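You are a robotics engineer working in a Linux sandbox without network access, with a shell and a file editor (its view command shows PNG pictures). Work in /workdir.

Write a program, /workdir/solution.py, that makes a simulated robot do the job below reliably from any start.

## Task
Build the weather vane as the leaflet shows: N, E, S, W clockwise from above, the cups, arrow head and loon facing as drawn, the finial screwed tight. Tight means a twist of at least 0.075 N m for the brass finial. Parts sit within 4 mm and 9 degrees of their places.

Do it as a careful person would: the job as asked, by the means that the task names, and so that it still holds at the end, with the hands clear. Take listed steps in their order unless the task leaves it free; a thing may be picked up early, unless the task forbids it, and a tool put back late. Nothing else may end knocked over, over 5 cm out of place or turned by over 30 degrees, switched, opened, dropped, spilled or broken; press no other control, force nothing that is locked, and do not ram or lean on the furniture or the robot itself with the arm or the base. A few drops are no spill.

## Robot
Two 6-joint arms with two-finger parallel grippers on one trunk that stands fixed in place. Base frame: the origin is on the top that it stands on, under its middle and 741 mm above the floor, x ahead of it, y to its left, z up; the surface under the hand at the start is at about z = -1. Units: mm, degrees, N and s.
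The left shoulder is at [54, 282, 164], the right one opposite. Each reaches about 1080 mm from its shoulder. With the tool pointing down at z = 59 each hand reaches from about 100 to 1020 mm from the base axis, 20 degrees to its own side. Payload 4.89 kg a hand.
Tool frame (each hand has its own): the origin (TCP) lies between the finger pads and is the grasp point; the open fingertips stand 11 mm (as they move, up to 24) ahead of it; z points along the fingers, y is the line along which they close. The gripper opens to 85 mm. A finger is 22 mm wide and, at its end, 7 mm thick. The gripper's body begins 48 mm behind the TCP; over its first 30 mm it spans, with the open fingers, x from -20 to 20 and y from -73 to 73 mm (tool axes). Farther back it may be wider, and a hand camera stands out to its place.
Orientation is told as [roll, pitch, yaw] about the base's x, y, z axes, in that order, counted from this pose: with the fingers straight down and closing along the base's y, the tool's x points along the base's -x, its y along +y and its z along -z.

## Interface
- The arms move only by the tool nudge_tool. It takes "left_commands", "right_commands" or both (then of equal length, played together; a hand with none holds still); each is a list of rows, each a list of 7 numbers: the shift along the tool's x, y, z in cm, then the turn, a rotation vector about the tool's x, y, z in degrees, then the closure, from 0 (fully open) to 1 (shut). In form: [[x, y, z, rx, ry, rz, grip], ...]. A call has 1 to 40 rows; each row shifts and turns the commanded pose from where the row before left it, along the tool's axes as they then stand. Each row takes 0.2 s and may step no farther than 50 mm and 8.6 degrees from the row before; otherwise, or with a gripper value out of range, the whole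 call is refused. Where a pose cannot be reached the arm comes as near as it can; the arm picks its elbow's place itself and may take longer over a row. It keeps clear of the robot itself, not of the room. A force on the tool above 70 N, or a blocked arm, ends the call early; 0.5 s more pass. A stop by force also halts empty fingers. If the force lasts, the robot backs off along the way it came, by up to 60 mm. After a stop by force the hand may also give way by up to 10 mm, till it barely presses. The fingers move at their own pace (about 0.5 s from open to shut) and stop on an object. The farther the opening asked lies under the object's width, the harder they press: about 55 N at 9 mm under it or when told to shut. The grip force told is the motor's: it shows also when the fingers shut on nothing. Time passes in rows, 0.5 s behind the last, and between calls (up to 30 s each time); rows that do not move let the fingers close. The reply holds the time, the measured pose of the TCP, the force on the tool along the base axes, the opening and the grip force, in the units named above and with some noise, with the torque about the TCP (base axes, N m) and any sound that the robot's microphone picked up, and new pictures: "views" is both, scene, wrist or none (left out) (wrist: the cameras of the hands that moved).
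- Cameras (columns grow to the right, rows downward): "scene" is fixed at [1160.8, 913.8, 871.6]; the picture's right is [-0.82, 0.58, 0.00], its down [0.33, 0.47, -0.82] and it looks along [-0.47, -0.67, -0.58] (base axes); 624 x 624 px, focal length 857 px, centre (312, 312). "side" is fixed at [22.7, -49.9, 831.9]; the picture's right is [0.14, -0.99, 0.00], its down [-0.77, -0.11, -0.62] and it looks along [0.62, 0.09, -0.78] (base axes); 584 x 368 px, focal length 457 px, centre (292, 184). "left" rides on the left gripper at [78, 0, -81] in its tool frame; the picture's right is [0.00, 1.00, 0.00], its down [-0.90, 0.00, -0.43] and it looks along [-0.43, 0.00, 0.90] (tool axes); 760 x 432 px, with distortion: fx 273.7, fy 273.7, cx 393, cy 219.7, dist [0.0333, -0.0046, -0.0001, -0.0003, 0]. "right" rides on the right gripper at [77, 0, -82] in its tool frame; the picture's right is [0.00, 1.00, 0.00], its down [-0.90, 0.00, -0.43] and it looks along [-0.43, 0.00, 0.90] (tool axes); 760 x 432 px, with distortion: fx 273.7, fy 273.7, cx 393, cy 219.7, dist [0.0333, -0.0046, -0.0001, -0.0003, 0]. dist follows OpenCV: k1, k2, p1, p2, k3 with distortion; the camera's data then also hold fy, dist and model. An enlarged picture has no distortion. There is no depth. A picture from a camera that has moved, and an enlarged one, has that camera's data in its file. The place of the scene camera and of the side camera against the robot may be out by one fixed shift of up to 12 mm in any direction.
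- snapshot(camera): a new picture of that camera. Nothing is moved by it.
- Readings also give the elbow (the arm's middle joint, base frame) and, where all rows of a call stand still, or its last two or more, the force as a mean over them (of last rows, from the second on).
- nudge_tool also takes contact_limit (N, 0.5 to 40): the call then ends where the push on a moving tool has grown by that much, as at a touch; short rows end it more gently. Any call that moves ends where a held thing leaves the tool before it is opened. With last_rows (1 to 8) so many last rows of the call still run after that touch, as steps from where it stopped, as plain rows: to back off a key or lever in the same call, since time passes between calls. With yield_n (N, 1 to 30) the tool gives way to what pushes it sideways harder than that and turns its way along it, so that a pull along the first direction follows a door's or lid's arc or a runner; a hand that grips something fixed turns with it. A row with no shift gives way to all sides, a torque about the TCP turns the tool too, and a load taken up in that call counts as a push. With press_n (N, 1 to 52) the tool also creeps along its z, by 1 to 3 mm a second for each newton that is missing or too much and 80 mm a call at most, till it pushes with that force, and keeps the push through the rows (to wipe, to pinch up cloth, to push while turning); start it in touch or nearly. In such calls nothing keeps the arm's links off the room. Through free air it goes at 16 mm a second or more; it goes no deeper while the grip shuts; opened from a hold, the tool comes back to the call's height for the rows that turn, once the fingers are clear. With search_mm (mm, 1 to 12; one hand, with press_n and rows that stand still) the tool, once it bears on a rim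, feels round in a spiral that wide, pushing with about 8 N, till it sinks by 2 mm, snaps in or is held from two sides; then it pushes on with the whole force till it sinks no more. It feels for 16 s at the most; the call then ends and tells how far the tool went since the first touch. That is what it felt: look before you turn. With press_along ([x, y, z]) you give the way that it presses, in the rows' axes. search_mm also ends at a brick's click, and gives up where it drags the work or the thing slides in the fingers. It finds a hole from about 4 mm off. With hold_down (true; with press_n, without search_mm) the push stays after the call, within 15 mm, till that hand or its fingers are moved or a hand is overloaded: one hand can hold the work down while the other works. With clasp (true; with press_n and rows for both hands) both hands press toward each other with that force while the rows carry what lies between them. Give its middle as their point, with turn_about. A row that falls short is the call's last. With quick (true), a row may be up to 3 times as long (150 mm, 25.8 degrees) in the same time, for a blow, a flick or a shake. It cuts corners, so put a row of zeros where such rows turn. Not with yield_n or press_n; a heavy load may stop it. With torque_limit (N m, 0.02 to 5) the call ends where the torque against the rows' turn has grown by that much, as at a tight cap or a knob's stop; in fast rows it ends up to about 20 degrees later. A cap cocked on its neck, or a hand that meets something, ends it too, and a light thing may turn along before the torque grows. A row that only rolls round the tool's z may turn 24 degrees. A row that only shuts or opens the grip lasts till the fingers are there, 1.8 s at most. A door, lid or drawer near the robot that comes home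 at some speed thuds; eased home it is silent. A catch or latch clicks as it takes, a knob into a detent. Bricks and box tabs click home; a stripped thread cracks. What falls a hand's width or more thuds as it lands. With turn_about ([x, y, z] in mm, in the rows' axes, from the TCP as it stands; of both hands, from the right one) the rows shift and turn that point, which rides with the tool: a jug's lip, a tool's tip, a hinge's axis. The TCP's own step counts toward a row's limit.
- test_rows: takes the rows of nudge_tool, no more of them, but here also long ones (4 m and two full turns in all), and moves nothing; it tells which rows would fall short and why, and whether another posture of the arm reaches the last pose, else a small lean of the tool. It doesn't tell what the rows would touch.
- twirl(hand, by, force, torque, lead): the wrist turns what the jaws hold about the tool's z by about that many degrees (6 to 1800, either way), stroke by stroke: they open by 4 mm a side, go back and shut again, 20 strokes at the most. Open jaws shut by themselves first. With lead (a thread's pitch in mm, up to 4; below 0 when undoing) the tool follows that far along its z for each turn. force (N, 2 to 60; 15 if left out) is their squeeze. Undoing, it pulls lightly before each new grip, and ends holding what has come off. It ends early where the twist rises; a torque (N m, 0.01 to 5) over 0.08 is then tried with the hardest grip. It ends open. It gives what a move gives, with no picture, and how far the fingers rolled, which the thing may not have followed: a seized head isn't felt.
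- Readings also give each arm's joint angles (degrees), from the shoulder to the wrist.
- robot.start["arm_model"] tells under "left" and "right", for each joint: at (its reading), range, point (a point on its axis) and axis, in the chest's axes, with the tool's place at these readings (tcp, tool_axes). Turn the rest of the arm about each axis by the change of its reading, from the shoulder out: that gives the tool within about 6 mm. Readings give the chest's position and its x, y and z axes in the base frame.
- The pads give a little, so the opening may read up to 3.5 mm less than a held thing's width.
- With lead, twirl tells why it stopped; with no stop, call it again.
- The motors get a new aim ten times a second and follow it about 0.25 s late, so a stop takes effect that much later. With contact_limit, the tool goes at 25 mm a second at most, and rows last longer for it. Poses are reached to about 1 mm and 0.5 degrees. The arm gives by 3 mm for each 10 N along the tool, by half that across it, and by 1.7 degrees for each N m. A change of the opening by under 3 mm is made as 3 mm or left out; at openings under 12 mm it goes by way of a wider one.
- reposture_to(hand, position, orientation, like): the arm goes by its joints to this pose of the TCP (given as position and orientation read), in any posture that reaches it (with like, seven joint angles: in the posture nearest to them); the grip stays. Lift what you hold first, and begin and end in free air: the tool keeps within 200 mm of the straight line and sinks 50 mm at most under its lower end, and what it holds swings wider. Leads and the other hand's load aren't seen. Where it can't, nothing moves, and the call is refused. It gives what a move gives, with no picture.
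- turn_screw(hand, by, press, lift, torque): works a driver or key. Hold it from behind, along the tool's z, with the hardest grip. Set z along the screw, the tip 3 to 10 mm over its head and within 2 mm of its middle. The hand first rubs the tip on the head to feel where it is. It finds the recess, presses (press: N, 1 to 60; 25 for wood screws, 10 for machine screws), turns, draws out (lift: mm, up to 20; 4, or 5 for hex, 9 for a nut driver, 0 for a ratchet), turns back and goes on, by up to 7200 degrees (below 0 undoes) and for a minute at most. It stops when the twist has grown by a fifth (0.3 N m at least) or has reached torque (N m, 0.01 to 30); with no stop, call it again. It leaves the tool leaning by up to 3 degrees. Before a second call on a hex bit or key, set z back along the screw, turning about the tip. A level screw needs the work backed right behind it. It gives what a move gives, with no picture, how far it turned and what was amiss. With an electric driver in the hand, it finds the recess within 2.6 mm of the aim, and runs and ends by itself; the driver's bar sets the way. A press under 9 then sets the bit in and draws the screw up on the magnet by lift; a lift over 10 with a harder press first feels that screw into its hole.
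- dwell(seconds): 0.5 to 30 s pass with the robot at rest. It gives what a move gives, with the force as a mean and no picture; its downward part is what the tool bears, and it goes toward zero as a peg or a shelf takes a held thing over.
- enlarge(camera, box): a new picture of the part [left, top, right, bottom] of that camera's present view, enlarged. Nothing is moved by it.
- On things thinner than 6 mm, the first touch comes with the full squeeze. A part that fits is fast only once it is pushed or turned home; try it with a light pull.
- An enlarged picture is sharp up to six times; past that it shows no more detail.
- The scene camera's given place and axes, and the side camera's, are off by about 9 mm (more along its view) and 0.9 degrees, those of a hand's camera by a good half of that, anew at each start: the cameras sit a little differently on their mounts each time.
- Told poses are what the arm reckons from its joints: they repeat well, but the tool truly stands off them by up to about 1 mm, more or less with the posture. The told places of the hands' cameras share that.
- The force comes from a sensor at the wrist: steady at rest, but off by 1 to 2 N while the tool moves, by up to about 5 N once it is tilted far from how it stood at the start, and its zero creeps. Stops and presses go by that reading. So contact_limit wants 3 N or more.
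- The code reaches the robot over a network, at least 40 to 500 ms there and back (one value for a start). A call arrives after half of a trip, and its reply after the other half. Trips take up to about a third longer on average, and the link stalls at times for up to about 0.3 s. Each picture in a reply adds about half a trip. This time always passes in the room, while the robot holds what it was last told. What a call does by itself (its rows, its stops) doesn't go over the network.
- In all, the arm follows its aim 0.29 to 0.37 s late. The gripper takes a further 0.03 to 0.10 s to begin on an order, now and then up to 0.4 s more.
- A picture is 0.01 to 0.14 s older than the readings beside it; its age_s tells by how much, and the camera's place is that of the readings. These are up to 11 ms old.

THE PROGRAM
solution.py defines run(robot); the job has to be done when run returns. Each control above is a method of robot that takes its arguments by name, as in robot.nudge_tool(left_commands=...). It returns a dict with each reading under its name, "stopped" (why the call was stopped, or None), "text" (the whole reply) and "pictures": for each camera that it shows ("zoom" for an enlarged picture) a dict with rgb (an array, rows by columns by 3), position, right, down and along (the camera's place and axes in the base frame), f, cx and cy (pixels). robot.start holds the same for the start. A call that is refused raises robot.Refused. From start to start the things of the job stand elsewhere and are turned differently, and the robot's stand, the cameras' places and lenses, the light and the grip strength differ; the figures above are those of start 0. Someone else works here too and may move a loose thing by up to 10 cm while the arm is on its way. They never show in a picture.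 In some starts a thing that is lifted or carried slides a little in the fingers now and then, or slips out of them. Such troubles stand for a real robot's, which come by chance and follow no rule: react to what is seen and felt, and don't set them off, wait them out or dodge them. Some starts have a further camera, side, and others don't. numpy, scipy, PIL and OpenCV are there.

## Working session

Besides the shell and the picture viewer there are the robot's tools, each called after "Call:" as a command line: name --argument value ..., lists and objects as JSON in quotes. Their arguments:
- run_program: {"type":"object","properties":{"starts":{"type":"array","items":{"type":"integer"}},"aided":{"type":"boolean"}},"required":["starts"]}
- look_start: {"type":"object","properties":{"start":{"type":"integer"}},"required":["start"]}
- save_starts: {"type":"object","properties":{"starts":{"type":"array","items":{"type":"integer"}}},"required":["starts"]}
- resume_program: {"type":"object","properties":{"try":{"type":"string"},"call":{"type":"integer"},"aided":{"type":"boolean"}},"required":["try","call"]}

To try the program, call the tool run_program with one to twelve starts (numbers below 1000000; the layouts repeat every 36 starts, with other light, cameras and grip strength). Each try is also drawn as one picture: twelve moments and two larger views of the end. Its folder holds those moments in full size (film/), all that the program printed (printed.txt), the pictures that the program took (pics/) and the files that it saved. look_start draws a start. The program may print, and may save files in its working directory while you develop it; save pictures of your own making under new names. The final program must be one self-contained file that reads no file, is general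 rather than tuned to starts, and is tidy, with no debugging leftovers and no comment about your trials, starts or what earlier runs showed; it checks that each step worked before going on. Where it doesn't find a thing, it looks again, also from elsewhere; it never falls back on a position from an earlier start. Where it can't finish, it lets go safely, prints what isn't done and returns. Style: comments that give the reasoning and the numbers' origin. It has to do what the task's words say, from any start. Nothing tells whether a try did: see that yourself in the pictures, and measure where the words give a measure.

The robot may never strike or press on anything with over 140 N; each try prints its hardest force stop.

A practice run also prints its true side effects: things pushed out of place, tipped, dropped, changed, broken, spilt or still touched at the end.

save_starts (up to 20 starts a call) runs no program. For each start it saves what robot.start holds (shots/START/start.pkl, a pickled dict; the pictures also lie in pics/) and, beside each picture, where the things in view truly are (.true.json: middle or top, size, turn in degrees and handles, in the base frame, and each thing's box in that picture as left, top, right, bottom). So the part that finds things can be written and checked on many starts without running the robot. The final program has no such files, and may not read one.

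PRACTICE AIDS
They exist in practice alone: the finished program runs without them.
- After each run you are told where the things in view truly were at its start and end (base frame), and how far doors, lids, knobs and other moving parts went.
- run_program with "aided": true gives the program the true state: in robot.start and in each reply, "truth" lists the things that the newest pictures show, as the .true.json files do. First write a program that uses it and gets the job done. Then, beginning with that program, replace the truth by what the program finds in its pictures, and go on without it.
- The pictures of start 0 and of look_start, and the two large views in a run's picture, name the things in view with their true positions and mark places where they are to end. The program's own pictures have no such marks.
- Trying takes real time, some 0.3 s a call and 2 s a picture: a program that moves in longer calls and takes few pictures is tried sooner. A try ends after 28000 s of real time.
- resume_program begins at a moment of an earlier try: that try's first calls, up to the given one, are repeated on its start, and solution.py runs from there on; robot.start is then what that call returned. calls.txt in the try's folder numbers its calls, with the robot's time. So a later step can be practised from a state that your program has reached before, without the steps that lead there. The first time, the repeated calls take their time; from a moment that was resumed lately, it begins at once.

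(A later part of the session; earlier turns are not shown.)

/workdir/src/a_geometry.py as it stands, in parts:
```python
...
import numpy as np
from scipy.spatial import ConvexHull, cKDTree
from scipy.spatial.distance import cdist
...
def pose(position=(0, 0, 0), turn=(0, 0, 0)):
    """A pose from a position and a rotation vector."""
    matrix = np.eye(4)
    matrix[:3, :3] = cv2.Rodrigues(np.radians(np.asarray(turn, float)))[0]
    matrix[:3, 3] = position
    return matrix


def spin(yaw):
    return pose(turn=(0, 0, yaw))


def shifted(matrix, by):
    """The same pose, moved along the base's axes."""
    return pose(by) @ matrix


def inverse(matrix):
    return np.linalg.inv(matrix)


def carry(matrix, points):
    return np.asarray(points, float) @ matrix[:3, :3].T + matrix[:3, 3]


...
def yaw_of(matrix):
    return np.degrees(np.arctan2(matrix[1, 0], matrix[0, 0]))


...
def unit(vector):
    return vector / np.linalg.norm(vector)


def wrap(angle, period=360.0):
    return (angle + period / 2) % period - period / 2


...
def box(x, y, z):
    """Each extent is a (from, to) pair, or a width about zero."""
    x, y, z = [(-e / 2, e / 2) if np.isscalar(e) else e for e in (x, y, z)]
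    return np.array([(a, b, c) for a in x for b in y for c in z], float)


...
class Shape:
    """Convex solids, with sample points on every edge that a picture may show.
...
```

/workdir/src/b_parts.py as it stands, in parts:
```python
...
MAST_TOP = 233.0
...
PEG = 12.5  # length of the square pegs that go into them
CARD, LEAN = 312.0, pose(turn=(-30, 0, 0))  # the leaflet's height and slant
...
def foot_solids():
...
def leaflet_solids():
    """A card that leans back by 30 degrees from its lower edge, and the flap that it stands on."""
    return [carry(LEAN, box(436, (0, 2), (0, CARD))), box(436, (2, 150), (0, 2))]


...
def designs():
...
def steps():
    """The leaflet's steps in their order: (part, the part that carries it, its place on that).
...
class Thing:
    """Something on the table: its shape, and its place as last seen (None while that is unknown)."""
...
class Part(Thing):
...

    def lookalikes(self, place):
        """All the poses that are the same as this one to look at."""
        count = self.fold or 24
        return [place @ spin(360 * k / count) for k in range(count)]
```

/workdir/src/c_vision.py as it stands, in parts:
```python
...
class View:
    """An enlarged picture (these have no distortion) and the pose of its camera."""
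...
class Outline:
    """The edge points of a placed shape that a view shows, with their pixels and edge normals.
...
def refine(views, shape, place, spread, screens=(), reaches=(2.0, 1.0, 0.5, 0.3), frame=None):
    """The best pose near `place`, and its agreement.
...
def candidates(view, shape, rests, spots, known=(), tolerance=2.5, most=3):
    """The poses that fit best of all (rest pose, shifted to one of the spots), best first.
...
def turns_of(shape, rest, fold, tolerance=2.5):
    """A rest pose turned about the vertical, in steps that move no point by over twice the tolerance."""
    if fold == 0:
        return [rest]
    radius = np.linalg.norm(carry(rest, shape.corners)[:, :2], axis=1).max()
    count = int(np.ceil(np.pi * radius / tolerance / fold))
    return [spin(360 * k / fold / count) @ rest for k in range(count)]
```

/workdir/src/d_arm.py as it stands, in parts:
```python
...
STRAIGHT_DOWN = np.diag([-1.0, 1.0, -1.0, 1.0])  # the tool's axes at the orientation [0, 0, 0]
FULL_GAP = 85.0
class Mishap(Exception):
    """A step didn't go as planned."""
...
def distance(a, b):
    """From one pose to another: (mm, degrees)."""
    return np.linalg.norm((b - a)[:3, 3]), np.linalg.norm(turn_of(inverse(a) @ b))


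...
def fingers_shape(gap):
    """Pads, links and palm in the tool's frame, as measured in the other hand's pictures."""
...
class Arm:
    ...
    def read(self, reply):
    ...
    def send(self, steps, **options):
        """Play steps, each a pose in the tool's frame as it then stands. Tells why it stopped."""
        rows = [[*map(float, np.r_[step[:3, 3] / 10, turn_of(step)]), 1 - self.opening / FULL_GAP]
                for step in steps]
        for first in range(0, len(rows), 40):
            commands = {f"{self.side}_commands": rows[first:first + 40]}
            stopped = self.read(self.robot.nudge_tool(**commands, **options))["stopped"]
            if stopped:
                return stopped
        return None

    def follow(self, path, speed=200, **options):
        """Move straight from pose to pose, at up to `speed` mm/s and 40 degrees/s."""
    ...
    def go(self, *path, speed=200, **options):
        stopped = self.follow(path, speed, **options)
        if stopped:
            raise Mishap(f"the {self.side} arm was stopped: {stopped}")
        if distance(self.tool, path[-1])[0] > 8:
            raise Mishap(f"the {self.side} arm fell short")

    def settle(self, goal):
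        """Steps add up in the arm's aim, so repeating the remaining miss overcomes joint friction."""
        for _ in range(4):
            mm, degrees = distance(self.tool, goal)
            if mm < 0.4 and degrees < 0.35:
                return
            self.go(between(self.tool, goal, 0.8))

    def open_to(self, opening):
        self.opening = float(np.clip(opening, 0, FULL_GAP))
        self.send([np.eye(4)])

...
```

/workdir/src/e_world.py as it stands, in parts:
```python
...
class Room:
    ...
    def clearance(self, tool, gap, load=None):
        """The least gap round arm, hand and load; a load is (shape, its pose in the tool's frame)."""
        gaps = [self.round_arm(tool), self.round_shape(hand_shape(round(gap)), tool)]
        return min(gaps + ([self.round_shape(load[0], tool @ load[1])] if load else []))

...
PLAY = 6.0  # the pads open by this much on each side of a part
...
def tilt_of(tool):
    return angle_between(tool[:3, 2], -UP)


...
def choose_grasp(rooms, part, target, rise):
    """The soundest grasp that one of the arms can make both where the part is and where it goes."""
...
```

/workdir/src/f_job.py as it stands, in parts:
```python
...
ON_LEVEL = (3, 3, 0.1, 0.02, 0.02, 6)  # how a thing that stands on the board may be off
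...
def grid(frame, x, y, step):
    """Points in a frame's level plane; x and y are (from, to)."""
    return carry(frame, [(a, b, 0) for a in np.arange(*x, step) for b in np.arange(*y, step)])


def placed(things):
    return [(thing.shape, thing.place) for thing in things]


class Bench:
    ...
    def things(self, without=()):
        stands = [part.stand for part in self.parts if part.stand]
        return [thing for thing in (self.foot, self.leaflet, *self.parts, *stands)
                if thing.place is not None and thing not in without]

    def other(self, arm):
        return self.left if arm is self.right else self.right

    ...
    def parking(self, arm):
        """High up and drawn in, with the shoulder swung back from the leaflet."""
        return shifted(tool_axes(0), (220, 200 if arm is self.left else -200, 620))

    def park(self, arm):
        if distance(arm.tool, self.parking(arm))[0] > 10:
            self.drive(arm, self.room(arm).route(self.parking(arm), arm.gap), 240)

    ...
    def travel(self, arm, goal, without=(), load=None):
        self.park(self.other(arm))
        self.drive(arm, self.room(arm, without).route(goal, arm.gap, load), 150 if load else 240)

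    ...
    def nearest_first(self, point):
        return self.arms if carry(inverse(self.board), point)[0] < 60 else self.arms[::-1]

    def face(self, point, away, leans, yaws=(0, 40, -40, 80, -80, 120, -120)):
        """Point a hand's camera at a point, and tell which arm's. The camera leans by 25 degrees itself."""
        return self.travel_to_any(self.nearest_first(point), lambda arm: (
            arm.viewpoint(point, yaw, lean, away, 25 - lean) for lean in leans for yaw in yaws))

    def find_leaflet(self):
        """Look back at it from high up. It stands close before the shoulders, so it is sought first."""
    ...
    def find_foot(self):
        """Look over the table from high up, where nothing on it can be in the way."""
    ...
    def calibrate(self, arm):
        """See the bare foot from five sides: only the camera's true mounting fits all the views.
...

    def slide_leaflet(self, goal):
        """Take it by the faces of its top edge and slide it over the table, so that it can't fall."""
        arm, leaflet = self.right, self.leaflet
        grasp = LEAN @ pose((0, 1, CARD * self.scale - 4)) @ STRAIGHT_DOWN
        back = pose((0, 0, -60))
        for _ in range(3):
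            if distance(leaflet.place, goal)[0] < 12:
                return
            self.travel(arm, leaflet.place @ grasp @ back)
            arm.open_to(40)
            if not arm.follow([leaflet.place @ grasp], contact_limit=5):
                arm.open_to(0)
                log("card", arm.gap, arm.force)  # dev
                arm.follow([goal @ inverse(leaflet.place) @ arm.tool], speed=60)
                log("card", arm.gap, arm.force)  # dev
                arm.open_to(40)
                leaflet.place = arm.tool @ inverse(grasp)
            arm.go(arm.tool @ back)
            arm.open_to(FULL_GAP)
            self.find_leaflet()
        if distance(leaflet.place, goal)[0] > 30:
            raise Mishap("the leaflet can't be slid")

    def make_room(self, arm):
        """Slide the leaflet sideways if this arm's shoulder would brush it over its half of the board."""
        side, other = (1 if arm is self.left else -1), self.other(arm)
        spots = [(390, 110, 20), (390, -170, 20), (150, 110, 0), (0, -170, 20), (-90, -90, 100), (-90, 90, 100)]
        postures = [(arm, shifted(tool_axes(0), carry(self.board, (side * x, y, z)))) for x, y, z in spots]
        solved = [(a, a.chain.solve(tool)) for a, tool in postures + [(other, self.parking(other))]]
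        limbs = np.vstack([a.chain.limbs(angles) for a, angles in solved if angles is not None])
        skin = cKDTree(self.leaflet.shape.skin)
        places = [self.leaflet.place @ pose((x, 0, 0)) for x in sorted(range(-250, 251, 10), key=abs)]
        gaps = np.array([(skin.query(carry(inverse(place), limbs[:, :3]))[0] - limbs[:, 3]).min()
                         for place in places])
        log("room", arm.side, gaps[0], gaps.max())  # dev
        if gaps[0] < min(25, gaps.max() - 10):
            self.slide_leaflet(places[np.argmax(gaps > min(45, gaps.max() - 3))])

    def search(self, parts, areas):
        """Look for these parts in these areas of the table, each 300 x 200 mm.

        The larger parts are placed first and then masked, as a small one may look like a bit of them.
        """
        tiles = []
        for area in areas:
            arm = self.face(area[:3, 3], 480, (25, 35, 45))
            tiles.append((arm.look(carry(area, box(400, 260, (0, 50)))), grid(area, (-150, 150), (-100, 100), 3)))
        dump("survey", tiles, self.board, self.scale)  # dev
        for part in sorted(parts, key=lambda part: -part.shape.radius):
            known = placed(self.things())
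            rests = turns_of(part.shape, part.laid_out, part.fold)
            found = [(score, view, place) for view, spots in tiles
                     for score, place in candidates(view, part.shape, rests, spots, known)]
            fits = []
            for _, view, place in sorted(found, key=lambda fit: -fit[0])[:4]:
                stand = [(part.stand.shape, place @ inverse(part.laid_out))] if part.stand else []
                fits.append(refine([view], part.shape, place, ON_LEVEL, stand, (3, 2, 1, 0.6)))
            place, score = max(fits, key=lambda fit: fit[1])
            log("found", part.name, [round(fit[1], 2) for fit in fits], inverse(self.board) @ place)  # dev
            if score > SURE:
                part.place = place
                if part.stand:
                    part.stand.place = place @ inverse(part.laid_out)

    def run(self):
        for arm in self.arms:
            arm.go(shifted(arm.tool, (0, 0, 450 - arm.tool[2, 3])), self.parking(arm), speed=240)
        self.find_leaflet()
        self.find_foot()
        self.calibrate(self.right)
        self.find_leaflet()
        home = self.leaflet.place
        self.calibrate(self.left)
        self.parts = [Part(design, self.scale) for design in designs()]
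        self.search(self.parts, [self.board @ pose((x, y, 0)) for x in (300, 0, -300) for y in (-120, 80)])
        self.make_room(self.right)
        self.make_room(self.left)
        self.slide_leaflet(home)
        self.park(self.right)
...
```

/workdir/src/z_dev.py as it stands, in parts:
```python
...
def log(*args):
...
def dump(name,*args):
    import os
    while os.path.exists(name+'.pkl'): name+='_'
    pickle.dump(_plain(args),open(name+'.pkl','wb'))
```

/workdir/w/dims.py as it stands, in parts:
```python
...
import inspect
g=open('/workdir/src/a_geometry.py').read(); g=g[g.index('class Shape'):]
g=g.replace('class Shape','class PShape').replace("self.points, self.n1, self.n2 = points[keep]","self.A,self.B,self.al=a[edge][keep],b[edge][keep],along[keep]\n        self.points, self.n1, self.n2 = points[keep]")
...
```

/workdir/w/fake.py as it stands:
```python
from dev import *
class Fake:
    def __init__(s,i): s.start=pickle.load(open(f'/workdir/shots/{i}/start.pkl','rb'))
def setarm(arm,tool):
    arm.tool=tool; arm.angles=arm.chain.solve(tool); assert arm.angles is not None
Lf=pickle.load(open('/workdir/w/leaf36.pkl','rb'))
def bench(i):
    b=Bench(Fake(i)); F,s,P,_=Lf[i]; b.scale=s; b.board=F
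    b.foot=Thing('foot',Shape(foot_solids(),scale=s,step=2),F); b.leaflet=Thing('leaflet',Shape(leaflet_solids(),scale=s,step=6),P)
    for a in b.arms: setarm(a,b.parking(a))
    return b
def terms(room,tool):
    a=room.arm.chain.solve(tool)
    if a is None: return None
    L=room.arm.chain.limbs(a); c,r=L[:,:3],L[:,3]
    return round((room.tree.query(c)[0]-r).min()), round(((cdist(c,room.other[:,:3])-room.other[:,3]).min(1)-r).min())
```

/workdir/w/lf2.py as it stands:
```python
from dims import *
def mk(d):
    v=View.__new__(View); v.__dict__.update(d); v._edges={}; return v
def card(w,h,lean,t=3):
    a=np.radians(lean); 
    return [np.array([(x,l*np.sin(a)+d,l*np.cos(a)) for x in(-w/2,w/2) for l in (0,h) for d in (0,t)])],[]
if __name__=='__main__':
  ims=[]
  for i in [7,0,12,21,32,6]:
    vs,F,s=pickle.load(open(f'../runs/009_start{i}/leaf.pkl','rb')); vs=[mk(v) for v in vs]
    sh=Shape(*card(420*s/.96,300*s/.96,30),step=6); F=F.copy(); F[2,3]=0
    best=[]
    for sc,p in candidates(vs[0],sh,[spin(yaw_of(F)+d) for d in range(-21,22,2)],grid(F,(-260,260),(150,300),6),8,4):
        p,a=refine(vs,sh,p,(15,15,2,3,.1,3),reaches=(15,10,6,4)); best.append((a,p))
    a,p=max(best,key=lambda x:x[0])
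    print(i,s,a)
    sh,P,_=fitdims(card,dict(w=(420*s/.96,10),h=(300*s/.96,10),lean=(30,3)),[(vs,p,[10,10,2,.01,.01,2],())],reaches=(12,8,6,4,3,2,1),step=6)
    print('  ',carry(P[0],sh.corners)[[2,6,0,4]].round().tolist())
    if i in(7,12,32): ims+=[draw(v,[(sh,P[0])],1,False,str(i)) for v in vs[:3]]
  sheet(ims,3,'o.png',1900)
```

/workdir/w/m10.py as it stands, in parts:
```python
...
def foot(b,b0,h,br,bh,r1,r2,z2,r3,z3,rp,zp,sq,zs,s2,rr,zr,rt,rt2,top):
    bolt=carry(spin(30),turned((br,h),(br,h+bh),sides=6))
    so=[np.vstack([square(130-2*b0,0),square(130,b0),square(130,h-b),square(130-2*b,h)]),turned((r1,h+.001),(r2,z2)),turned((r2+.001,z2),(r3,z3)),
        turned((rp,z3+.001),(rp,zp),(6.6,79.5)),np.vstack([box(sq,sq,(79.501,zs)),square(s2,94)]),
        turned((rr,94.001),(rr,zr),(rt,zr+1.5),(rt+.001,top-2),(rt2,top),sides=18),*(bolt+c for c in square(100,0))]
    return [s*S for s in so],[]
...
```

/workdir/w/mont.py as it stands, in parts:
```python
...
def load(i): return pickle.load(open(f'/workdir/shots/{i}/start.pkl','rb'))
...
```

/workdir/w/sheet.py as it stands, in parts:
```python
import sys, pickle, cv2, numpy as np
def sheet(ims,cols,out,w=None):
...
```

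View /workdir/w/o.png

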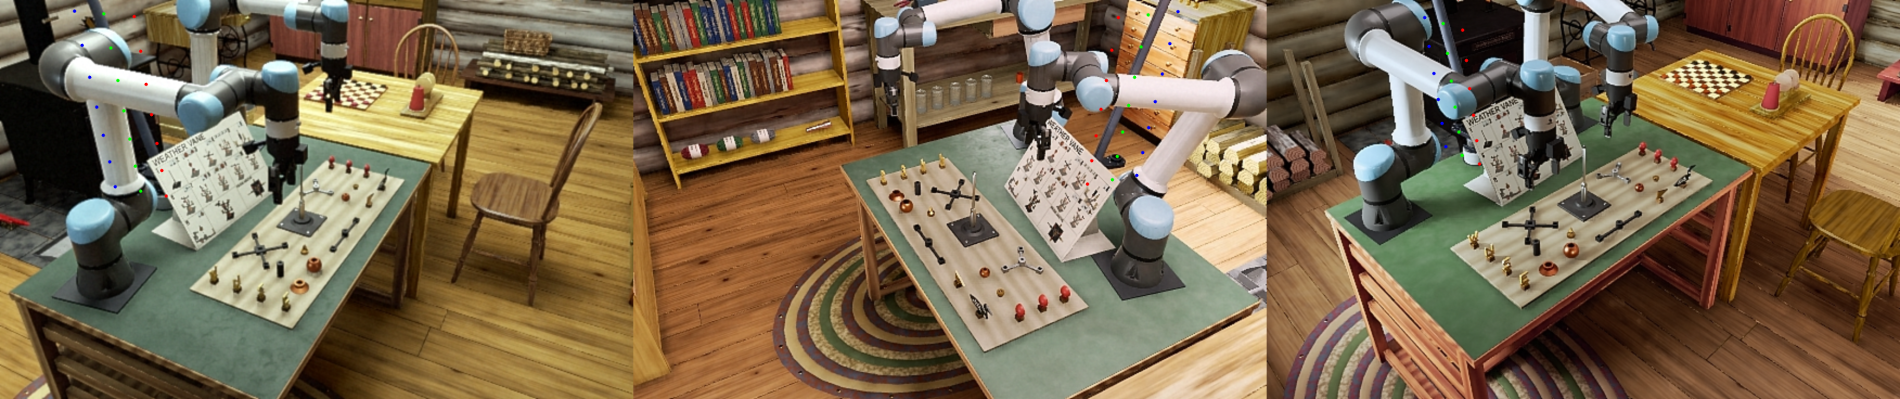

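```bash
cd /workdir && python3 - <<'EOF'
p='/workdir/src/a_geometry.py'; s=open(p).read()
s=s.replace("from scipy.spatial import ConvexHull","from scipy.optimize import linear_sum_assignment\nfrom scipy.spatial import ConvexHull")
open(p,'w').write(s)
p='/workdir/src/d_arm.py'; s=open(p).read()
s=s.replace('''            if stopped:
                return stopped
        return None''','''            if stopped:
                log("   stop:", stopped[:110])  # dev
                return stopped
        return None''')
open(p,'w').write(s)
p='/workdir/src/b_parts.py'; s=open(p).read()
s=s.replace('''    def lookalikes(self, place):''','''    def stands_at(self, place):
        self.place = place
        if self.stand:
            self.stand.place = place @ inverse(self.laid_out)

    def lookalikes(self, place):''')
open(p,'w').write(s)
p='/workdir/src/f_job.py'; s=open(p).read()
a=s.index("    def slide_leaflet"); b=s.index("    def make_room")
s=s[:a]+'''    def move_leaflet(self, goal):
        """Carry it by its top edge, just off the table: dragged, it would dig its corner in."""
        arm, leaflet = self.right, self.leaflet
        grasp = LEAN @ pose((0, 1, CARD * self.scale - 4)) @ STRAIGHT_DOWN
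        back, lift = pose((0, 0, -48)), pose((0, 0, 12))
        for _ in range(3):
            if distance(leaflet.place, goal)[0] < 12:
                return
            self.travel(arm, leaflet.place @ grasp @ back)
            arm.open_to(40)
            if not arm.follow([leaflet.place @ grasp], contact_limit=5):
                arm.open_to(0)
                level = arm.tool[2, 3]
                arm.follow([lift @ arm.tool], speed=40)
                arm.follow([lift @ goal @ grasp], contact_limit=8)
                log("card", arm.gap, arm.force)  # dev
                arm.follow([shifted(arm.tool, (0, 0, level - arm.tool[2, 3]))], speed=10, contact_limit=5)
                arm.open_to(40)
                leaflet.place = arm.tool @ inverse(grasp)
            arm.go(arm.tool @ back)
            arm.open_to(FULL_GAP)
            self.find_leaflet()
        if distance(leaflet.place, goal)[0] > 30:
            raise Mishap("the leaflet can't be moved")

'''+s[b:]
s=s.replace("self.slide_leaflet(places","self.move_leaflet(places").replace('"""Slide the leaflet sideways','"""Move the leaflet sideways')
a=s.index("    def search(self")
s=s[:a]+'''    def search(self, parts, areas):
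        """Look for these parts in these areas of the table, each 300 x 200 mm."""
        tiles = []
        for area in areas:
            arm = self.face(area[:3, 3], 480, (25, 35, 45))
            tiles.append((arm.look(carry(area, box(400, 260, (0, 50)))), grid(area, (-150, 150), (-100, 100), 3)))
        dump("survey", tiles, self.board, self.scale)  # dev
        # A part may look much like another, or like a bit of a larger one. So the clearest matches
        # are taken first, and the rest are sought again with those masked.
        for enough in (0.8, 0.55):
            known, fits = placed(self.things()), []
            for part in {part.name: part for part in parts if part.place is None}.values():
                rests = turns_of(part.shape, part.laid_out, part.fold)
                found = [(score, view, place) for view, spots in tiles
                         for score, place in candidates(view, part.shape, rests, spots, known, most=4)]
                for _, view, place in sorted(found, key=lambda fit: -fit[0])[:6]:
                    stand = [(part.stand.shape, place @ inverse(part.laid_out))] if part.stand else []
                    place, score = refine([view], part.shape, place, ON_LEVEL, stand, (3, 2, 1, 0.6))
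                    if score > enough:
                        fits.append((score + part.shape.radius / 500, part.name, place))
            for score, name, place in sorted(fits, key=lambda fit: -fit[0]):
                part = next((part for part in parts if part.name == name and part.place is None), None)
                if part and self.is_vacant(part, place):
                    part.stands_at(place)
                    log("found", part.name, score - part.shape.radius / 500, inverse(self.board) @ place)  # dev
        self.read_letters([part for part in parts if part.name in "NESW" and part.place is not None])

    def is_vacant(self, part, place):
        """Whether, seen from above, no other thing takes up this place."""
        taken = cKDTree(np.vstack([carry(other.place, other.shape.skin)[:, :2] for other in self.things([part])]))
        return np.mean(taken.query(carry(place, part.shape.skin)[:, :2])[0] < 2) < 0.1

    def read_letters(self, letters):
        """From above the letters look alike: see each from the front, and try all of them both ways round."""
        fits = []
        for letter_ in letters:
            front = yaw_of(letter_.place) - 90
            yaws = sorted((wrap(front + turn) for turn in (0, 180, 30, -30, 150, -150)), key=abs)
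            arm = self.face(carry(letter_.place, (0, 0, 20)), 220, (50, 40), yaws)
            view = arm.look(carry(letter_.place, letter_.shape.corners))
            screens = self.screens(arm, letter_)
            fits.append([max((refine([view], other.shape, letter_.place @ spin(turn), ON_LEVEL, screens)
                              for turn in (0, 180)), key=lambda fit: fit[1]) for other in letters])
            log("letter", [fit[1] for fit in fits[-1]], view, letters[np.argmax([f[1] for f in fits[-1]])].shape, max(fits[-1], key=lambda f: f[1])[0])  # dev
        scores = np.array([[score for _, score in row] for row in fits]).reshape(len(letters), len(letters))
        for spot, which in zip(*linear_sum_assignment(-scores)):
            letters[which].stands_at(fits[spot][which][0])
'''
open(p,'w').write(s)
EOF
cat > src/g_build.py <<'EOF'


# ------------------------------------------------------------------------------------------------
# Building
# ------------------------------------------------------------------------------------------------

HOVER = 12.0  # a part waits this high over the mast's tip or a socket's mouth


class Job(Bench):
    def prepare(self):
        for arm in self.arms:
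            arm.go(shifted(arm.tool, (0, 0, 450 - arm.tool[2, 3])), self.parking(arm), speed=240)
        self.find_leaflet()
        self.find_foot()
        self.calibrate(self.right)
        self.find_leaflet()
        self.home = self.leaflet.place
        self.calibrate(self.left)
        self.parts = [Part(design, self.scale) for design in designs()]
        self.search(self.parts, [self.board @ pose((x, y, 0)) for x in (300, 0, -300) for y in (-120, 80)])

    def plan(self, part, target, rise):
        for arm in self.nearest_first(part.place[:3, 3]):
            self.make_room(arm)
            self.park(self.other(arm))
            plan = choose_grasp([self.room(arm, [part])], part, target, rise)
            if plan:
                log("plan", part.name, arm.side, "tilts", tilt_of(plan.pick @ plan.grasp), tilt_of(plan.put @ plan.grasp), "pinch", plan.centre)  # dev
                return plan
        raise Mishap(f"there is no way to grasp the {part.name}")

    def take(self, part, target, rise):
        plan = self.plan(part, target, rise)
        arm, part.place = plan.arm, plan.pick
        room = self.room(arm)
        above = [shifted(part.place @ plan.grasp, (0, 0, z)) for z in (55, 70, 85, 100)]
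        self.travel(arm, next((tool for tool in above if room.clearance(tool, FULL_GAP) > 10), above[-1]))
        arm.open_to(FULL_GAP)
        view = arm.look(carry(part.place, part.shape.corners))
        place, score = refine([view], part.shape, part.place, ON_LEVEL, self.screens(arm, part))
        log("  close", score, inverse(part.place) @ place, view, part.shape, place)  # dev
        part.place = place
        tool = place @ plan.grasp
        arm.open_to(plan.width + 2 * PLAY)
        arm.go(shifted(tool, (0, 0, arm.tool[2, 3] - tool[2, 3])))
        arm.go(tool, contact_limit=5)
        arm.settle(tool)
        log("  open", arm.gap, arm.opening, inverse(tool) @ arm.tool, arm.force)  # dev
        arm.open_to(plan.width - 9)
        log("  shut", arm.gap, plan.width, inverse(tool) @ arm.tool, arm.force)  # dev
        held = inverse(arm.tool) @ place
        view = arm.look(carry(part.place, part.shape.corners))  # dev
        p, s = refine([view], part.shape, place, (2, 2, 2, 2, 5, 3), self.screens(arm, part), frame=arm.tool @ pose(plan.centre))  # dev
        log("  held0", s, inverse(arm.tool) @ p @ inverse(held), view, part.shape, p)  # dev
        arm.go(shifted(arm.tool, (0, 0, 30)), speed=40)
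        part.place = None
        return plan, held

    def put(self, part, plan, held, carrier, relative, rise):
        arm = plan.arm
        relative = inverse(carrier.place) @ plan.put
        hover = shifted(plan.put @ inverse(held), (0, 0, rise))
        room = self.room(arm)
        back = unit(hover[:3, 0] * (-1, -1, 0))
        sights = []
        for away in (0, 40, 80, 120, 160):
            tool = shifted(hover, away * back)
            if room.clearance(tool, arm.gap, (part.shape, held)) > 8:
                view = View(arm.lens)
                screens = [(fingers_shape(round(arm.gap)), tool), (part.shape, tool @ held)]
                shown = Outline(view, carrier.shape, carrier.place, screens, tool @ arm.mount).shown
                sights.append((min(shown, 0.7) - away / 1000, tool))
        self.travel(arm, max(sights, key=lambda sight: sight[0])[1], load=(part.shape, held))
        fingers = [(fingers_shape(round(arm.gap)), arm.tool)]
        view = arm.look(carry(arm.tool @ held, part.shape.corners))
        place, score = refine([view], part.shape, arm.tool @ held, (2, 2, 2, 2, 5, 3), fingers, frame=arm.tool @ pose(plan.centre))
        log("  held1", score, inverse(arm.tool) @ place @ inverse(held), arm.gap, view, part.shape, place)  # dev
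        view = arm.look(carry(carrier.place, carrier.shape.corners))
        spread = (2, 2, 0.3, 0.2, 0.2, 1) if carrier is self.foot else (1, 1, 0.5, 2, 2, 6)
        place, score = refine([view], carrier.shape, carrier.place, spread, self.screens(arm, carrier) + [(part.shape, place)])
        log("  carrier", score, inverse(carrier.place @ relative) @ place @ relative, [s[0] for s in sights], view, carrier.shape, place)  # dev
        seat = place @ relative @ inverse(held)

        def over(height):
            return shifted(seat, (0, 0, height))

        arm.go(over(rise), speed=100)
        arm.go(over(rise - HOVER + 4))
        arm.settle(over(rise - HOVER + 4))
        for height, speed in ((rise - HOVER - 6, 6), (5, 25), (-3, 6)):
            stopped = arm.follow([shifted(arm.tool, (0, 0, over(height)[2, 3] - arm.tool[2, 3]))], speed, contact_limit=6)
            log("  down", height, inverse(place @ relative) @ arm.tool @ held, arm.force, arm.gap)  # dev
            if stopped:
                break
        if (arm.tool - seat)[2, 3] > 3:
            raise Mishap("stuck")
        arm.open_to(plan.width + 2 * PLAY)
        arm.go(over(min(rise, 30)), speed=50)
        arm.go(over(max(rise, 40)), speed=100)
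        return place @ relative

    def fit(self, name, carrier_name, relative):
        part = next(part for part in self.parts if part.name == name and not part.seated)
        carrier = next(thing for thing in self.things() if thing.name == carrier_name)
        relative = shifted(relative, (self.scale - 1) * relative[:3, 3])
        depth = MAST_TOP * self.scale - relative[2, 3] if carrier is self.foot else PEG * self.scale
        plan, held = self.take(part, carrier.place @ relative, depth + HOVER)
        self.put(part, plan, held, carrier, relative, depth + HOVER)
        part.place, part.seated = carrier.place @ relative, True
        arm = plan.arm
        view = arm.look(carry(part.place, part.shape.corners))
        place, score = refine([view], part.shape, part.place, (1, 1, 1, 2, 2, 5), self.screens(arm, part))
        log("  seated", score, inverse(part.place) @ place, view, part.shape, place)  # dev
        part.place = place

    def run(self):
        self.prepare()
        for step in steps()[:-1]:
            snap(self)  # dev
            self.fit(*step)


def run(robot):
    Job(robot).run()
EOF
cat >> src/z_dev.py <<'EOF'
_calls=[0]
def snap(job):
    st=dict(scale=job.scale,board=job.board,foot=job.foot.place,leaflet=job.leaflet.place,home=job.home,
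        parts=[(p.place,p.seated,p.stand.place if p.stand else None) for p in job.parts],
        arms=[(a.mounting_error,a.opening,a.tool) for a in job.arms],calls=_calls[0],
        start={k:v for k,v in job.robot.start.items() if k in('arm_model','chest position')},lens=[a.lens for a in job.arms],mount=[a.mount for a in job.arms])
    pickle.dump(st,open('state%02d.pkl'%sum(p.seated for p in job.parts),'wb'))
    log('== call',_calls[0],'t',_calls[-1],'cpu',_time.process_time())
def restore(job,st):
    job.scale=s=st['scale']; job.board=st['board']; job.home=st['home']
    job.foot=Thing('foot',Shape(foot_solids(),scale=s,step=2),st['foot']); job.leaflet=Thing('leaflet',Shape(leaflet_solids(),scale=s,step=6),st['leaflet'])
    job.parts=[Part(d,s) for d in designs()]
    for p,(a,b,c) in zip(job.parts,st['parts']):
        p.place,p.seated=a,b
        if p.stand: p.stand.place=c
    for a,(m,o,t),l,mo in zip(job.arms,st['arms'],st['lens'],st['mount']): a.mounting_error,a.opening,a.lens,a.mount=m,o,l,mo
class _Counting:
    def __init__(s,robot): s._r=robot; s.start=robot.start; s.Refused=robot.Refused
    def __getattr__(s,name):
        f=getattr(s._r,name)
        def g(**k):
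            r=f(**k); _calls[:]=[_calls[0]+1,r.get('time_s',_calls[-1])]; return r
        return g
_run=run
def run(robot):
    _run(_Counting(robot))
EOF
python3 build.py
cd w; cat > t8.py <<'EOF'
from fake import *
from lf2 import mk
import time
i=int(sys.argv[1])
tiles,F,s=pickle.load(open(f'../runs/012_start{i}/survey.pkl','rb')); tiles=[(mk(v),sp) for v,sp in tiles]
b=bench(i); b.board=b.foot.place=F; b.scale=s; b.parts=[Part(d,s) for d in designs()]
it=iter(tiles)
class A:
    def look(s,*a): return next(it)[0]
b.face=lambda *a:A(); b.read_letters=lambda *a:None
t=time.time(); b.search(b.parts,[b.board @ pose((x, y, 0)) for x in (300, 0, -300) for y in (-120, 80)]); print(time.time()-t)
pickle.dump([(p.place,p.stand.place if p.stand else None) for p in b.parts],open(f'parts{i}.pkl','wb'))
b.leaflet.place=None
for name,cn,rel in steps():
    part=next(p for p in b.parts if p.name==name and not p.seated); c=next(t for t in b.things() if t.name==cn)
    rel=shifted(rel,(s-1)*rel[:3,3]); depth=MAST_TOP*s-rel[2,3] if c is b.foot else PEG*s
    arm=b.nearest_first(part.place[:3,3])[0]; t=time.time()
    plan=choose_grasp([b.room(arm,[part])],part,c.place@rel,depth+12)
    if plan:
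        A,B=plan.pick@plan.grasp,plan.put@plan.grasp
        print(name,arm.side,'tilt %.0f'%tilt_of(A),'yaw %.0f %.0f'%(yaw_of(A@STRAIGHT_DOWN),yaw_of(B@STRAIGHT_DOWN)),'camz %.1f'%A[2,0],plan.centre,'%.1fs'%(time.time()-t))
    else: print(name,None,time.time()-t)
    part.place,part.seated=c.place@rel,True
EOF
python3 t8.py 7
```

```text
1349 lines dev
found bar 0.94 (0.0 -154.6 0.0 |-0.0 0.0 -0.0)
found cross 0.93 (-193.5 38.1 0.0 |0.0 -0.0 -45.0)
found rotor 0.91 (202.5 53.0 -0.0 |0.0 -0.0 -89.6)
found sleeve 0.98 (-260.6 -73.2 -0.0 |0.0 -0.0 -100.9)
found loon 0.90 (318.6 -153.9 13.7 |-0.0 -0.0 0.0)
found skirt 0.95 (-279.9 -145.5 -0.0 |0.0 0.0 -100.9)
found large ball 0.95 (-192.9 -145.8 -0.0 |0.0 -0.0 -106.9)
found small ball 0.97 (193.1 -67.8 -0.0 |0.0 -0.0 -104.2)
found finial 0.95 (-135.0 -82.1 0.0 |-0.0 -0.0 -101.1)
found ring 0.96 (279.7 -67.3 7.7 |0.0 -0.0 -100.9)
found arrow 0.90 (193.4 -153.9 13.7 |-0.0 -0.0 -0.1)
found cup 0.87 (375.8 -66.9 13.7 |0.0 0.0 -1.1)
found cup 0.84 (375.4 77.6 13.7 |-0.0 -0.0 0.1)
found cup 0.82 (375.7 5.4 13.7 |0.0 -0.0 -0.8)
found N 0.78 (-372.0 -0.4 13.7 |0.0 0.0 -2.6)
found S 0.76 (-371.5 -77.8 13.7 |0.0 -0.0 -0.6)
found W 0.71 (-371.9 76.8 13.7 |-0.0 -0.0 -0.1)
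found E 0.66 (-371.7 -152.2 13.7 |0.0 -0.0 18.7)
28.534646034240723
skirt right tilt 55 yaw -15 -49 camz 0.8 [-4.   0.  19.1] 22.2s
large ball right tilt 50 yaw -66 -34 camz 0.8 [0.   0.   8.48] 14.4s
cross right tilt 50 yaw 11 -34 camz 0.8 [-7.   0.  17.4] 3.9s
N right tilt 0 yaw -82 11 camz -0.0 [-0.   0.  11.3] 0.1s
E right tilt 0 yaw -60 -79 camz 0.0 [ 0.   0.  11.3] 0.0s
S right tilt 0 yaw -80 -169 camz 0.0 [ 0.   0.  11.3] 0.0s
W right tilt 0 yaw -79 101 camz 0.0 [-0.   0.  11.3] 0.0s
sleeve right tilt 30 yaw -30 -34 camz 0.5 [ 0.   0.  11.1] 12.6s
rotor left tilt 30 yaw 11 11 camz 0.5 [ 0.   0.  17.5] 1.2s
cup left tilt 0 yaw 100 11 camz 0.0 [ 0.    0.   11.27] 0.1s
cup left tilt 0 yaw 101 131 camz -0.0 [-0.    0.   11.27] 0.0s
cup left tilt 0 yaw 100 -109 camz -0.0 [-0.    0.   11.27] 0.0s
small ball left tilt 0 yaw 12 -19 camz -0.0 [-0.    0.   14.43] 0.5s
ring left tilt 0 yaw 15 11 camz -0.0 [-0.   0.  15.1] 0.5s
bar right tilt 10 yaw 101 101 camz 0.2 [ 0.   0.  17.5] 0.3s
loon left tilt 0 yaw 101 101 camz -0.0 [-0.    0.   11.28] 0.1s
arrow left tilt 0 yaw 101 101 camz -0.0 [-0.   0.  11.3] 0.0s
finial right tilt 5 yaw -45 71 camz 0.1 [ 0.    0.   20.97] 6.4s
```

Call:
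run_program --starts '[7]'

```text
start 7: the program crashed; ended at 358 s after 154 calls; force stops 0; side effects: wv n is still touched; picture: runs/013_start7/film.png
truly, at the start (base frame, mm): weather vane foot middle [476.0, 139.0, 119.0], turned 101.0 degrees; copper rain skirt middle [671.0, -109.0, 16.0], turned 101.0 degrees; large copper ball middle [654.0, -23.0, 25.0], turned 101.0 degrees; compass cross middle [474.0, -58.0, 13.0], turned 146.0 degrees; mast sleeve middle [596.0, -104.0, 31.0], turned 101.0 degrees; cup rotor middle [398.0, 330.0, 17.0], turned 101.0 degrees; small copper ball middle [505.0, 341.0, 19.0], turned 101.0 degrees; brass thrust ring middle [489.0, 426.0, 18.0], turned 101.0 degrees; vane bar middle [627.0, 168.0, 17.0], turned 101.0 degrees; north letter middle [546.0, -226.0, 34.0], turned 101.0 degrees; east letter middle [698.0, -197.0, 34.0], turned 101.0 degrees; south letter middle [622.0, -212.0, 34.0], turned 101.0 degrees; west letter middle [470.0, -241.0, 34.0], turned 101.0 degrees; wind cup middle [331.0, 494.0, 34.0], turned 101.0 degrees; wind cup middle [402.0, 508.0, 34.0], turned 101.0 degrees; wind cup middle [473.0, 522.0, 34.0], turned 101.0 degrees
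truly, at the end (base frame, mm): weather vane foot middle [382.0, 123.0, 119.0], turned 101.0 degrees; copper rain skirt middle [382.0, 124.0, 38.0], turned 66.0 degrees; large copper ball middle [383.0, 123.0, 66.0], turned 132.0 degrees; compass cross middle [382.0, 123.0, 91.0], turned 101.0 degrees; mast sleeve middle [596.0, -104.0, 31.0], turned 101.0 degrees; cup rotor middle [398.0, 330.0, 17.0], turned 101.0 degrees; small copper ball middle [505.0, 341.0, 19.0], turned 101.0 degrees; brass thrust ring middle [489.0, 426.0, 18.0], turned 101.0 degrees; vane bar middle [627.0, 168.0, 17.0], turned 101.0 degrees; north letter middle [400.0, 128.0, 123.0], turned -169.0 degrees; east letter middle [698.0, -197.0, 34.0], turned 101.0 degrees; south letter middle [622.0, -212.0, 34.0], turned 101.0 degrees; west letter middle [470.0, -241.0, 34.0], turned 101.0 degrees; wind cup middle [331.0, 494.0, 34.0], turned 101.0 degrees; wind cup middle [402.0, 508.0, 34.0], turned 101.0 degrees; wind cup middle [473.0, 522.0, 34.0], turned 101.0 degrees
Traceback (most recent call last):
  File "solution.py", line 1349, in run
    _run(_Counting(robot))
    ~~~~^^^^^^^^^^^^^^^^^^
  File "solution.py", line 1291, in run
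    Job(robot).run()
    ~~~~~~~~~~~~~~^^
  File "solution.py", line 1287, in run
    self.fit(*step)
    ~~~~~~~~^^^^^^^
  File "solution.py", line 1275, in fit
    self.put(part, plan, held, carrier, relative, depth + HOVER)
    ~~~~~~~~^^^^^^^^^^^^^^^^^^^^^^^^^^^^^^^^^^^^^^^^^^^^^^^^^^^^
  File "solution.py", line 1263, in put
    raise Mishap("stuck")
<run_path>.Mishap: stuck
```

```bash
cd /workdir; grep -v found runs/013_start7/log.txt; cat > w/vs.py <<'EOF'
import sys,cv2,glob,numpy as np
from orth import sheet
r=sys.argv[1]; d=glob.glob(f'/workdir/runs/{r}*')[0]
ns=[]
for a in sys.argv[2:]:
    if '-' in a: x,y=a.split('-'); ns+=range(int(x),int(y)+1)
    else: ns.append(int(a))
c=1 if len(ns)==1 else 2 if len(ns)<=4 else 3 if len(ns)<=9 else 4
sheet([cv2.imread(f'{d}/v{n:03d}.jpg') for n in ns],c,'/workdir/w/o.png',min(1800,760*c))
EOF
cd w; python3 vs.py 013_start7 7-26
```

```text
leaflet 0.96 (287.5 115.7 1.4 |-0.3 0.3 98.6) #1
cal [0.95, 0.94, 0.9, 0.9, 0.94] [475.38 138.86 7.27 100.78 0.96 2.01 -3.67 -4.00 0.32 0.20 0.02]
leaflet 0.96 (279.7 120.2 2.4 |-0.0 -0.1 98.1) #2
cal [0.94, 0.91, 0.86, 0.94, 0.93] [475.92 138.71 7.13 100.92 0.96 -7.21 0.49 -3.58 0.22 -0.16 0.16]
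letter [0.88 0.48 0.36 0.38] (545.1 -226.2 21.0 |0.0 -0.0 100.8) #3
letter [0.48 0.92 0.69 0.36] (696.9 -197.2 21.0 |0.0 -0.0 100.8) #4
letter [0.39 0.71 0.91 0.34] (621.1 -211.7 21.0 |0.0 -0.0 100.7) #5
letter [0.45 0.39 0.39 0.86] (469.2 -240.9 21.0 |-0.0 0.0 -79.4) #6
== call 51 t 126.60 cpu 34.07
room right 36.17 46.21
plan skirt right tilts 50.00 50.00 pinch [-4.0, 0.0, 19.1]
  close 0.97 (-0.3 -0.3 0.1 |0.0 -0.0 -0.3) (671.1 -108.4 7.4 |0.0 -0.0 164.2) #7
  open 41.20 40.88 (0.3 0.2 0.2 |-0.2 -0.1 0.3) [0.4, 1.2, -1.1]
  shut 27.10 28.88 (0.6 0.1 -0.1 |-0.2 -0.1 0.3) [0.5, 1.1, -0.3]
  held0 0.98 (0.3 0.7 -0.5 |0.2 0.1 0.0) (671.4 -107.9 7.9 |0.1 -0.1 164.3) #8
  held1 0.97 (0.2 0.2 -1.1 |0.2 0.3 0.2) 27.10 (552.7 46.7 244.8 |0.3 -0.3 130.9) #9
  carrier 0.92 (-0.1 -0.3 0.1 |0.0 0.1 -0.1) [0.13 0.08 0.27 0.58 0.54] (475.7 139.0 7.3 |-0.0 0.1 100.7) #10
  down 197.10 (-0.2 0.5 197.3 |-0.0 -0.1 0.2) [-0.3, 0.3, -0.8] 27.10
  down 5 (0.3 -0.1 3.6 |-0.0 -0.1 0.2) [-0.1, 0.6, -1.0] 27.10
   stop: stopped in row 6 (right hand): the force on the tool changed by as much as was asked; the commanded pose now l
  down -3 (-0.2 0.1 0.2 |-0.0 -0.1 0.2) [-0.6, 0.6, 0.1] 27.10
  seated 0.97 (0.1 -0.5 1.6 |0.1 0.1 -0.4) (475.9 139.0 30.0 |0.1 0.1 100.4) #11
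== call 80 t 203.70 cpu 58.05
room right 36.17 46.21
plan large ball right tilts 50.00 50.00 pinch [0.0, 0.0, 8.47]
  close 0.94 (0.4 -0.3 0.0 |0.0 -0.0 -0.1) (654.7 -23.6 7.3 |0.0 -0.0 -66.7) #12
  open 58.40 58.20 (0.8 -0.6 -0.1 |0.5 0.1 0.2) [-0.9, 0.2, -0.6]
  shut 44.90 46.20 (0.7 0.2 -0.0 |0.4 0.1 0.2) [-0.8, 0.5, -0.9]
  held0 0.91 (0.7 0.3 0.0 |0.2 -0.2 -0.1) (654.8 -23.2 7.8 |-0.0 -0.2 -66.5) #13
  held1 0.93 (0.7 0.2 0.3 |0.1 0.3 -0.2) 44.90 (573.4 72.1 244.1 |0.2 0.4 -34.3) #14
  carrier 0.89 (0.3 0.4 0.1 |-0.0 -0.1 0.0) [0.20 0.05 0.15 0.57 0.54] (475.9 139.0 7.4 |-0.1 0.1 100.8) #15
  down 177.85 (-0.0 -0.0 177.7 |-0.3 -0.3 -0.3) [-0.5, 0.9, -1.5] 44.90
  down 5 (0.4 1.5 4.1 |-0.3 -0.3 -0.2) [-1.7, -2.3, -1.2] 44.90
   stop: stopped in row 6 (right hand): the force on the tool changed by as much as was asked; the commanded pose now l
  down -3 (0.6 1.7 -0.1 |-0.2 -0.2 -0.2) [0.0, 0.5, -0.5] 44.90
  seated 0.90 (1.3 -1.9 1.0 |-0.1 0.1 0.1) (477.0 140.5 48.7 |-0.1 0.1 100.9) #16
== call 109 t 270.80 cpu 74.02
room right 36.17 46.21
plan cross right tilts 50.00 50.00 pinch [-7.0, 0.0, 17.4]
  close 0.92 (0.1 -0.2 0.0 |-0.0 -0.0 0.1) (474.3 -58.1 7.3 |-0.0 -0.0 55.8) #17
  open 55.10 55.51 (-0.8 0.4 0.3 |0.1 0.3 -0.2) [0.7, 1.8, -0.8]
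  shut 43.60 43.51 (-0.7 0.4 0.1 |0.1 0.3 -0.2) [0.6, 1.2, -0.7]
  held0 0.92 (0.2 0.3 0.2 |-0.2 0.0 0.0) (473.9 -57.8 7.3 |0.1 -0.0 55.7) #18
  held1 0.94 (-0.0 0.3 0.0 |-0.0 0.2 0.1) 43.60 (608.6 50.6 243.9 |0.1 0.1 10.9) #19
  carrier 0.92 (1.5 1.4 0.1 |-0.1 -0.0 0.0) [0.28 0.19 0.29 0.47 0.54] (476.6 140.4 7.3 |-0.0 0.1 100.8) #20
  down 141.27 (0.5 -0.5 141.5 |0.1 -0.0 -0.3) [-0.4, 0.8, -1.9] 43.60
  down 5 (-0.0 -0.2 6.8 |-0.1 -0.0 -0.1) [0.4, -1.3, -0.3] 43.60
   stop: stopped in row 9 (right hand): the force on the tool changed by as much as was asked; the commanded pose now l
  down -3 (-0.1 0.0 0.3 |0.1 0.0 -0.2) [0.0, 0.5, -0.5] 43.60
  seated 0.93 (1.7 -1.8 0.7 |0.1 0.0 -0.3) (476.8 140.9 85.0 |0.1 0.0 100.5) #21
== call 138 t 327.60 cpu 79.53
room right 36.17 46.21
plan N right tilts 0.00 0.15 pinch [0.0, 0.0, 11.3]
  close 0.87 (0.1 -0.8 0.0 |-0.0 -0.0 -0.0) (545.9 -225.9 21.0 |-0.0 -0.0 100.8) #22
  open 17.50 17.78 (-0.1 0.1 -0.0 |-0.1 -0.1 -0.2) [0.2, -0.2, -0.1]
  shut 5.60 5.78 (-0.1 -0.0 -0.0 |-0.1 -0.1 -0.1) [0.3, 0.2, -0.2]
  held0 0.90 (0.0 -0.0 0.1 |-0.1 0.5 1.2) (545.9 -225.6 20.9 |-0.1 -0.5 99.6) #23
  held1 0.19 (0.1 0.4 0.0 |1.0 -0.2 -1.7) 5.60 (519.9 149.5 122.5 |0.8 0.3 -168.0) #24
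  carrier 0.87 (0.5 -0.6 -0.7 |-0.1 0.3 -0.0) [0.27 0.58] (476.2 141.3 84.7 |-0.2 -0.0 100.5) #25
   stop: stopped in row 8 (right hand): the force on the tool changed by as much as was asked; the commanded pose now l
  down 6.03 (0.3 -0.5 12.1 |-0.2 -0.2 0.2) [0.5, 0.9, 0.6] 5.60[ WARN:0@0.037] global loadsave.cpp:275 findDecoder imread_('/workdir/runs/013_start7/v026.jpg'): can't open/read file: check file path/integrity
Traceback (most recent call last):
  File "/workdir/w/vs.py", line 9, in <module>
    sheet([cv2.imread(f'{d}/v{n:03d}.jpg') for n in ns],c,'/workdir/w/o.png',min(1800,760*c))
    ~~~~~^^^^^^^^^^^^^^^^^^^^^^^^^^^^^^^^^^^^^^^^^^^^^^^^^^^^^^^^^^^^^^^^^^^^^^^^^^^^^^^^^^^^
  File "/workdir/w/sheet.py", line 3, in sheet
    H=max(i.shape[0] for i in ims); W=max(i.shape[1] for i in ims)
  File "/workdir/w/sheet.py", line 3, in <genexpr>
    H=max(i.shape[0] for i in ims); W=max(i.shape[1] for i in ims)
          ^^^^^^^
AttributeError: 'NoneType' object has no attribute 'shape'
```

View /workdir/w/o.png

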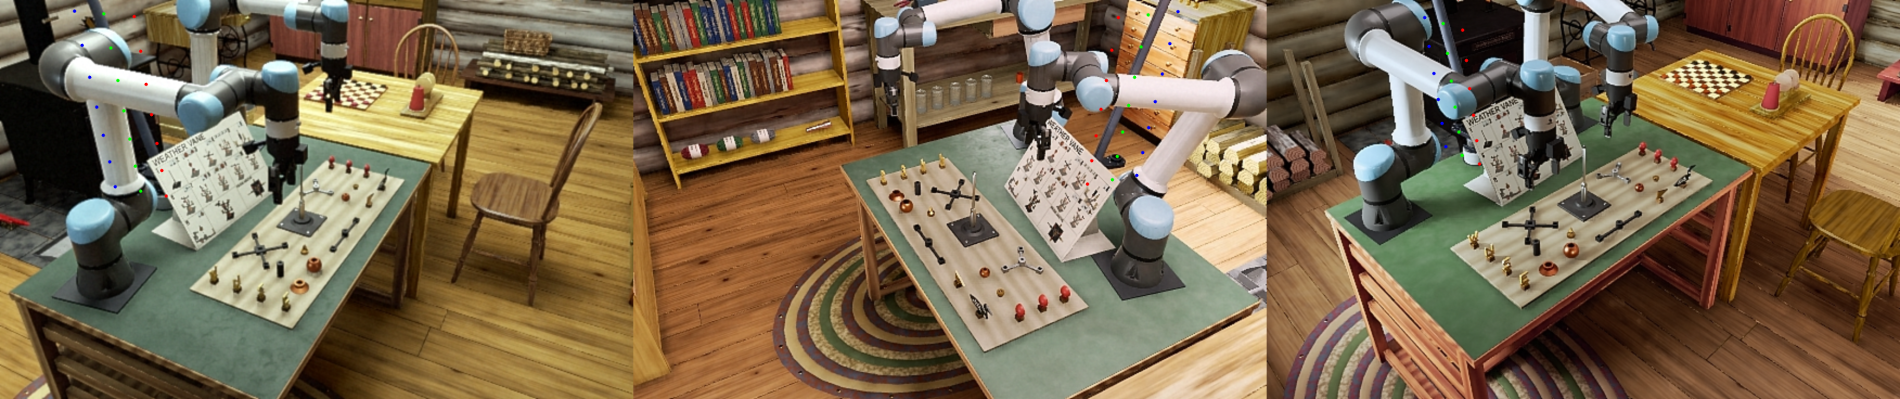

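```bash
cd /workdir/w; python3 vs.py 013_start7 7 9 10 11 19 20 21 22 23 24 25
```

```text
(no output)
```

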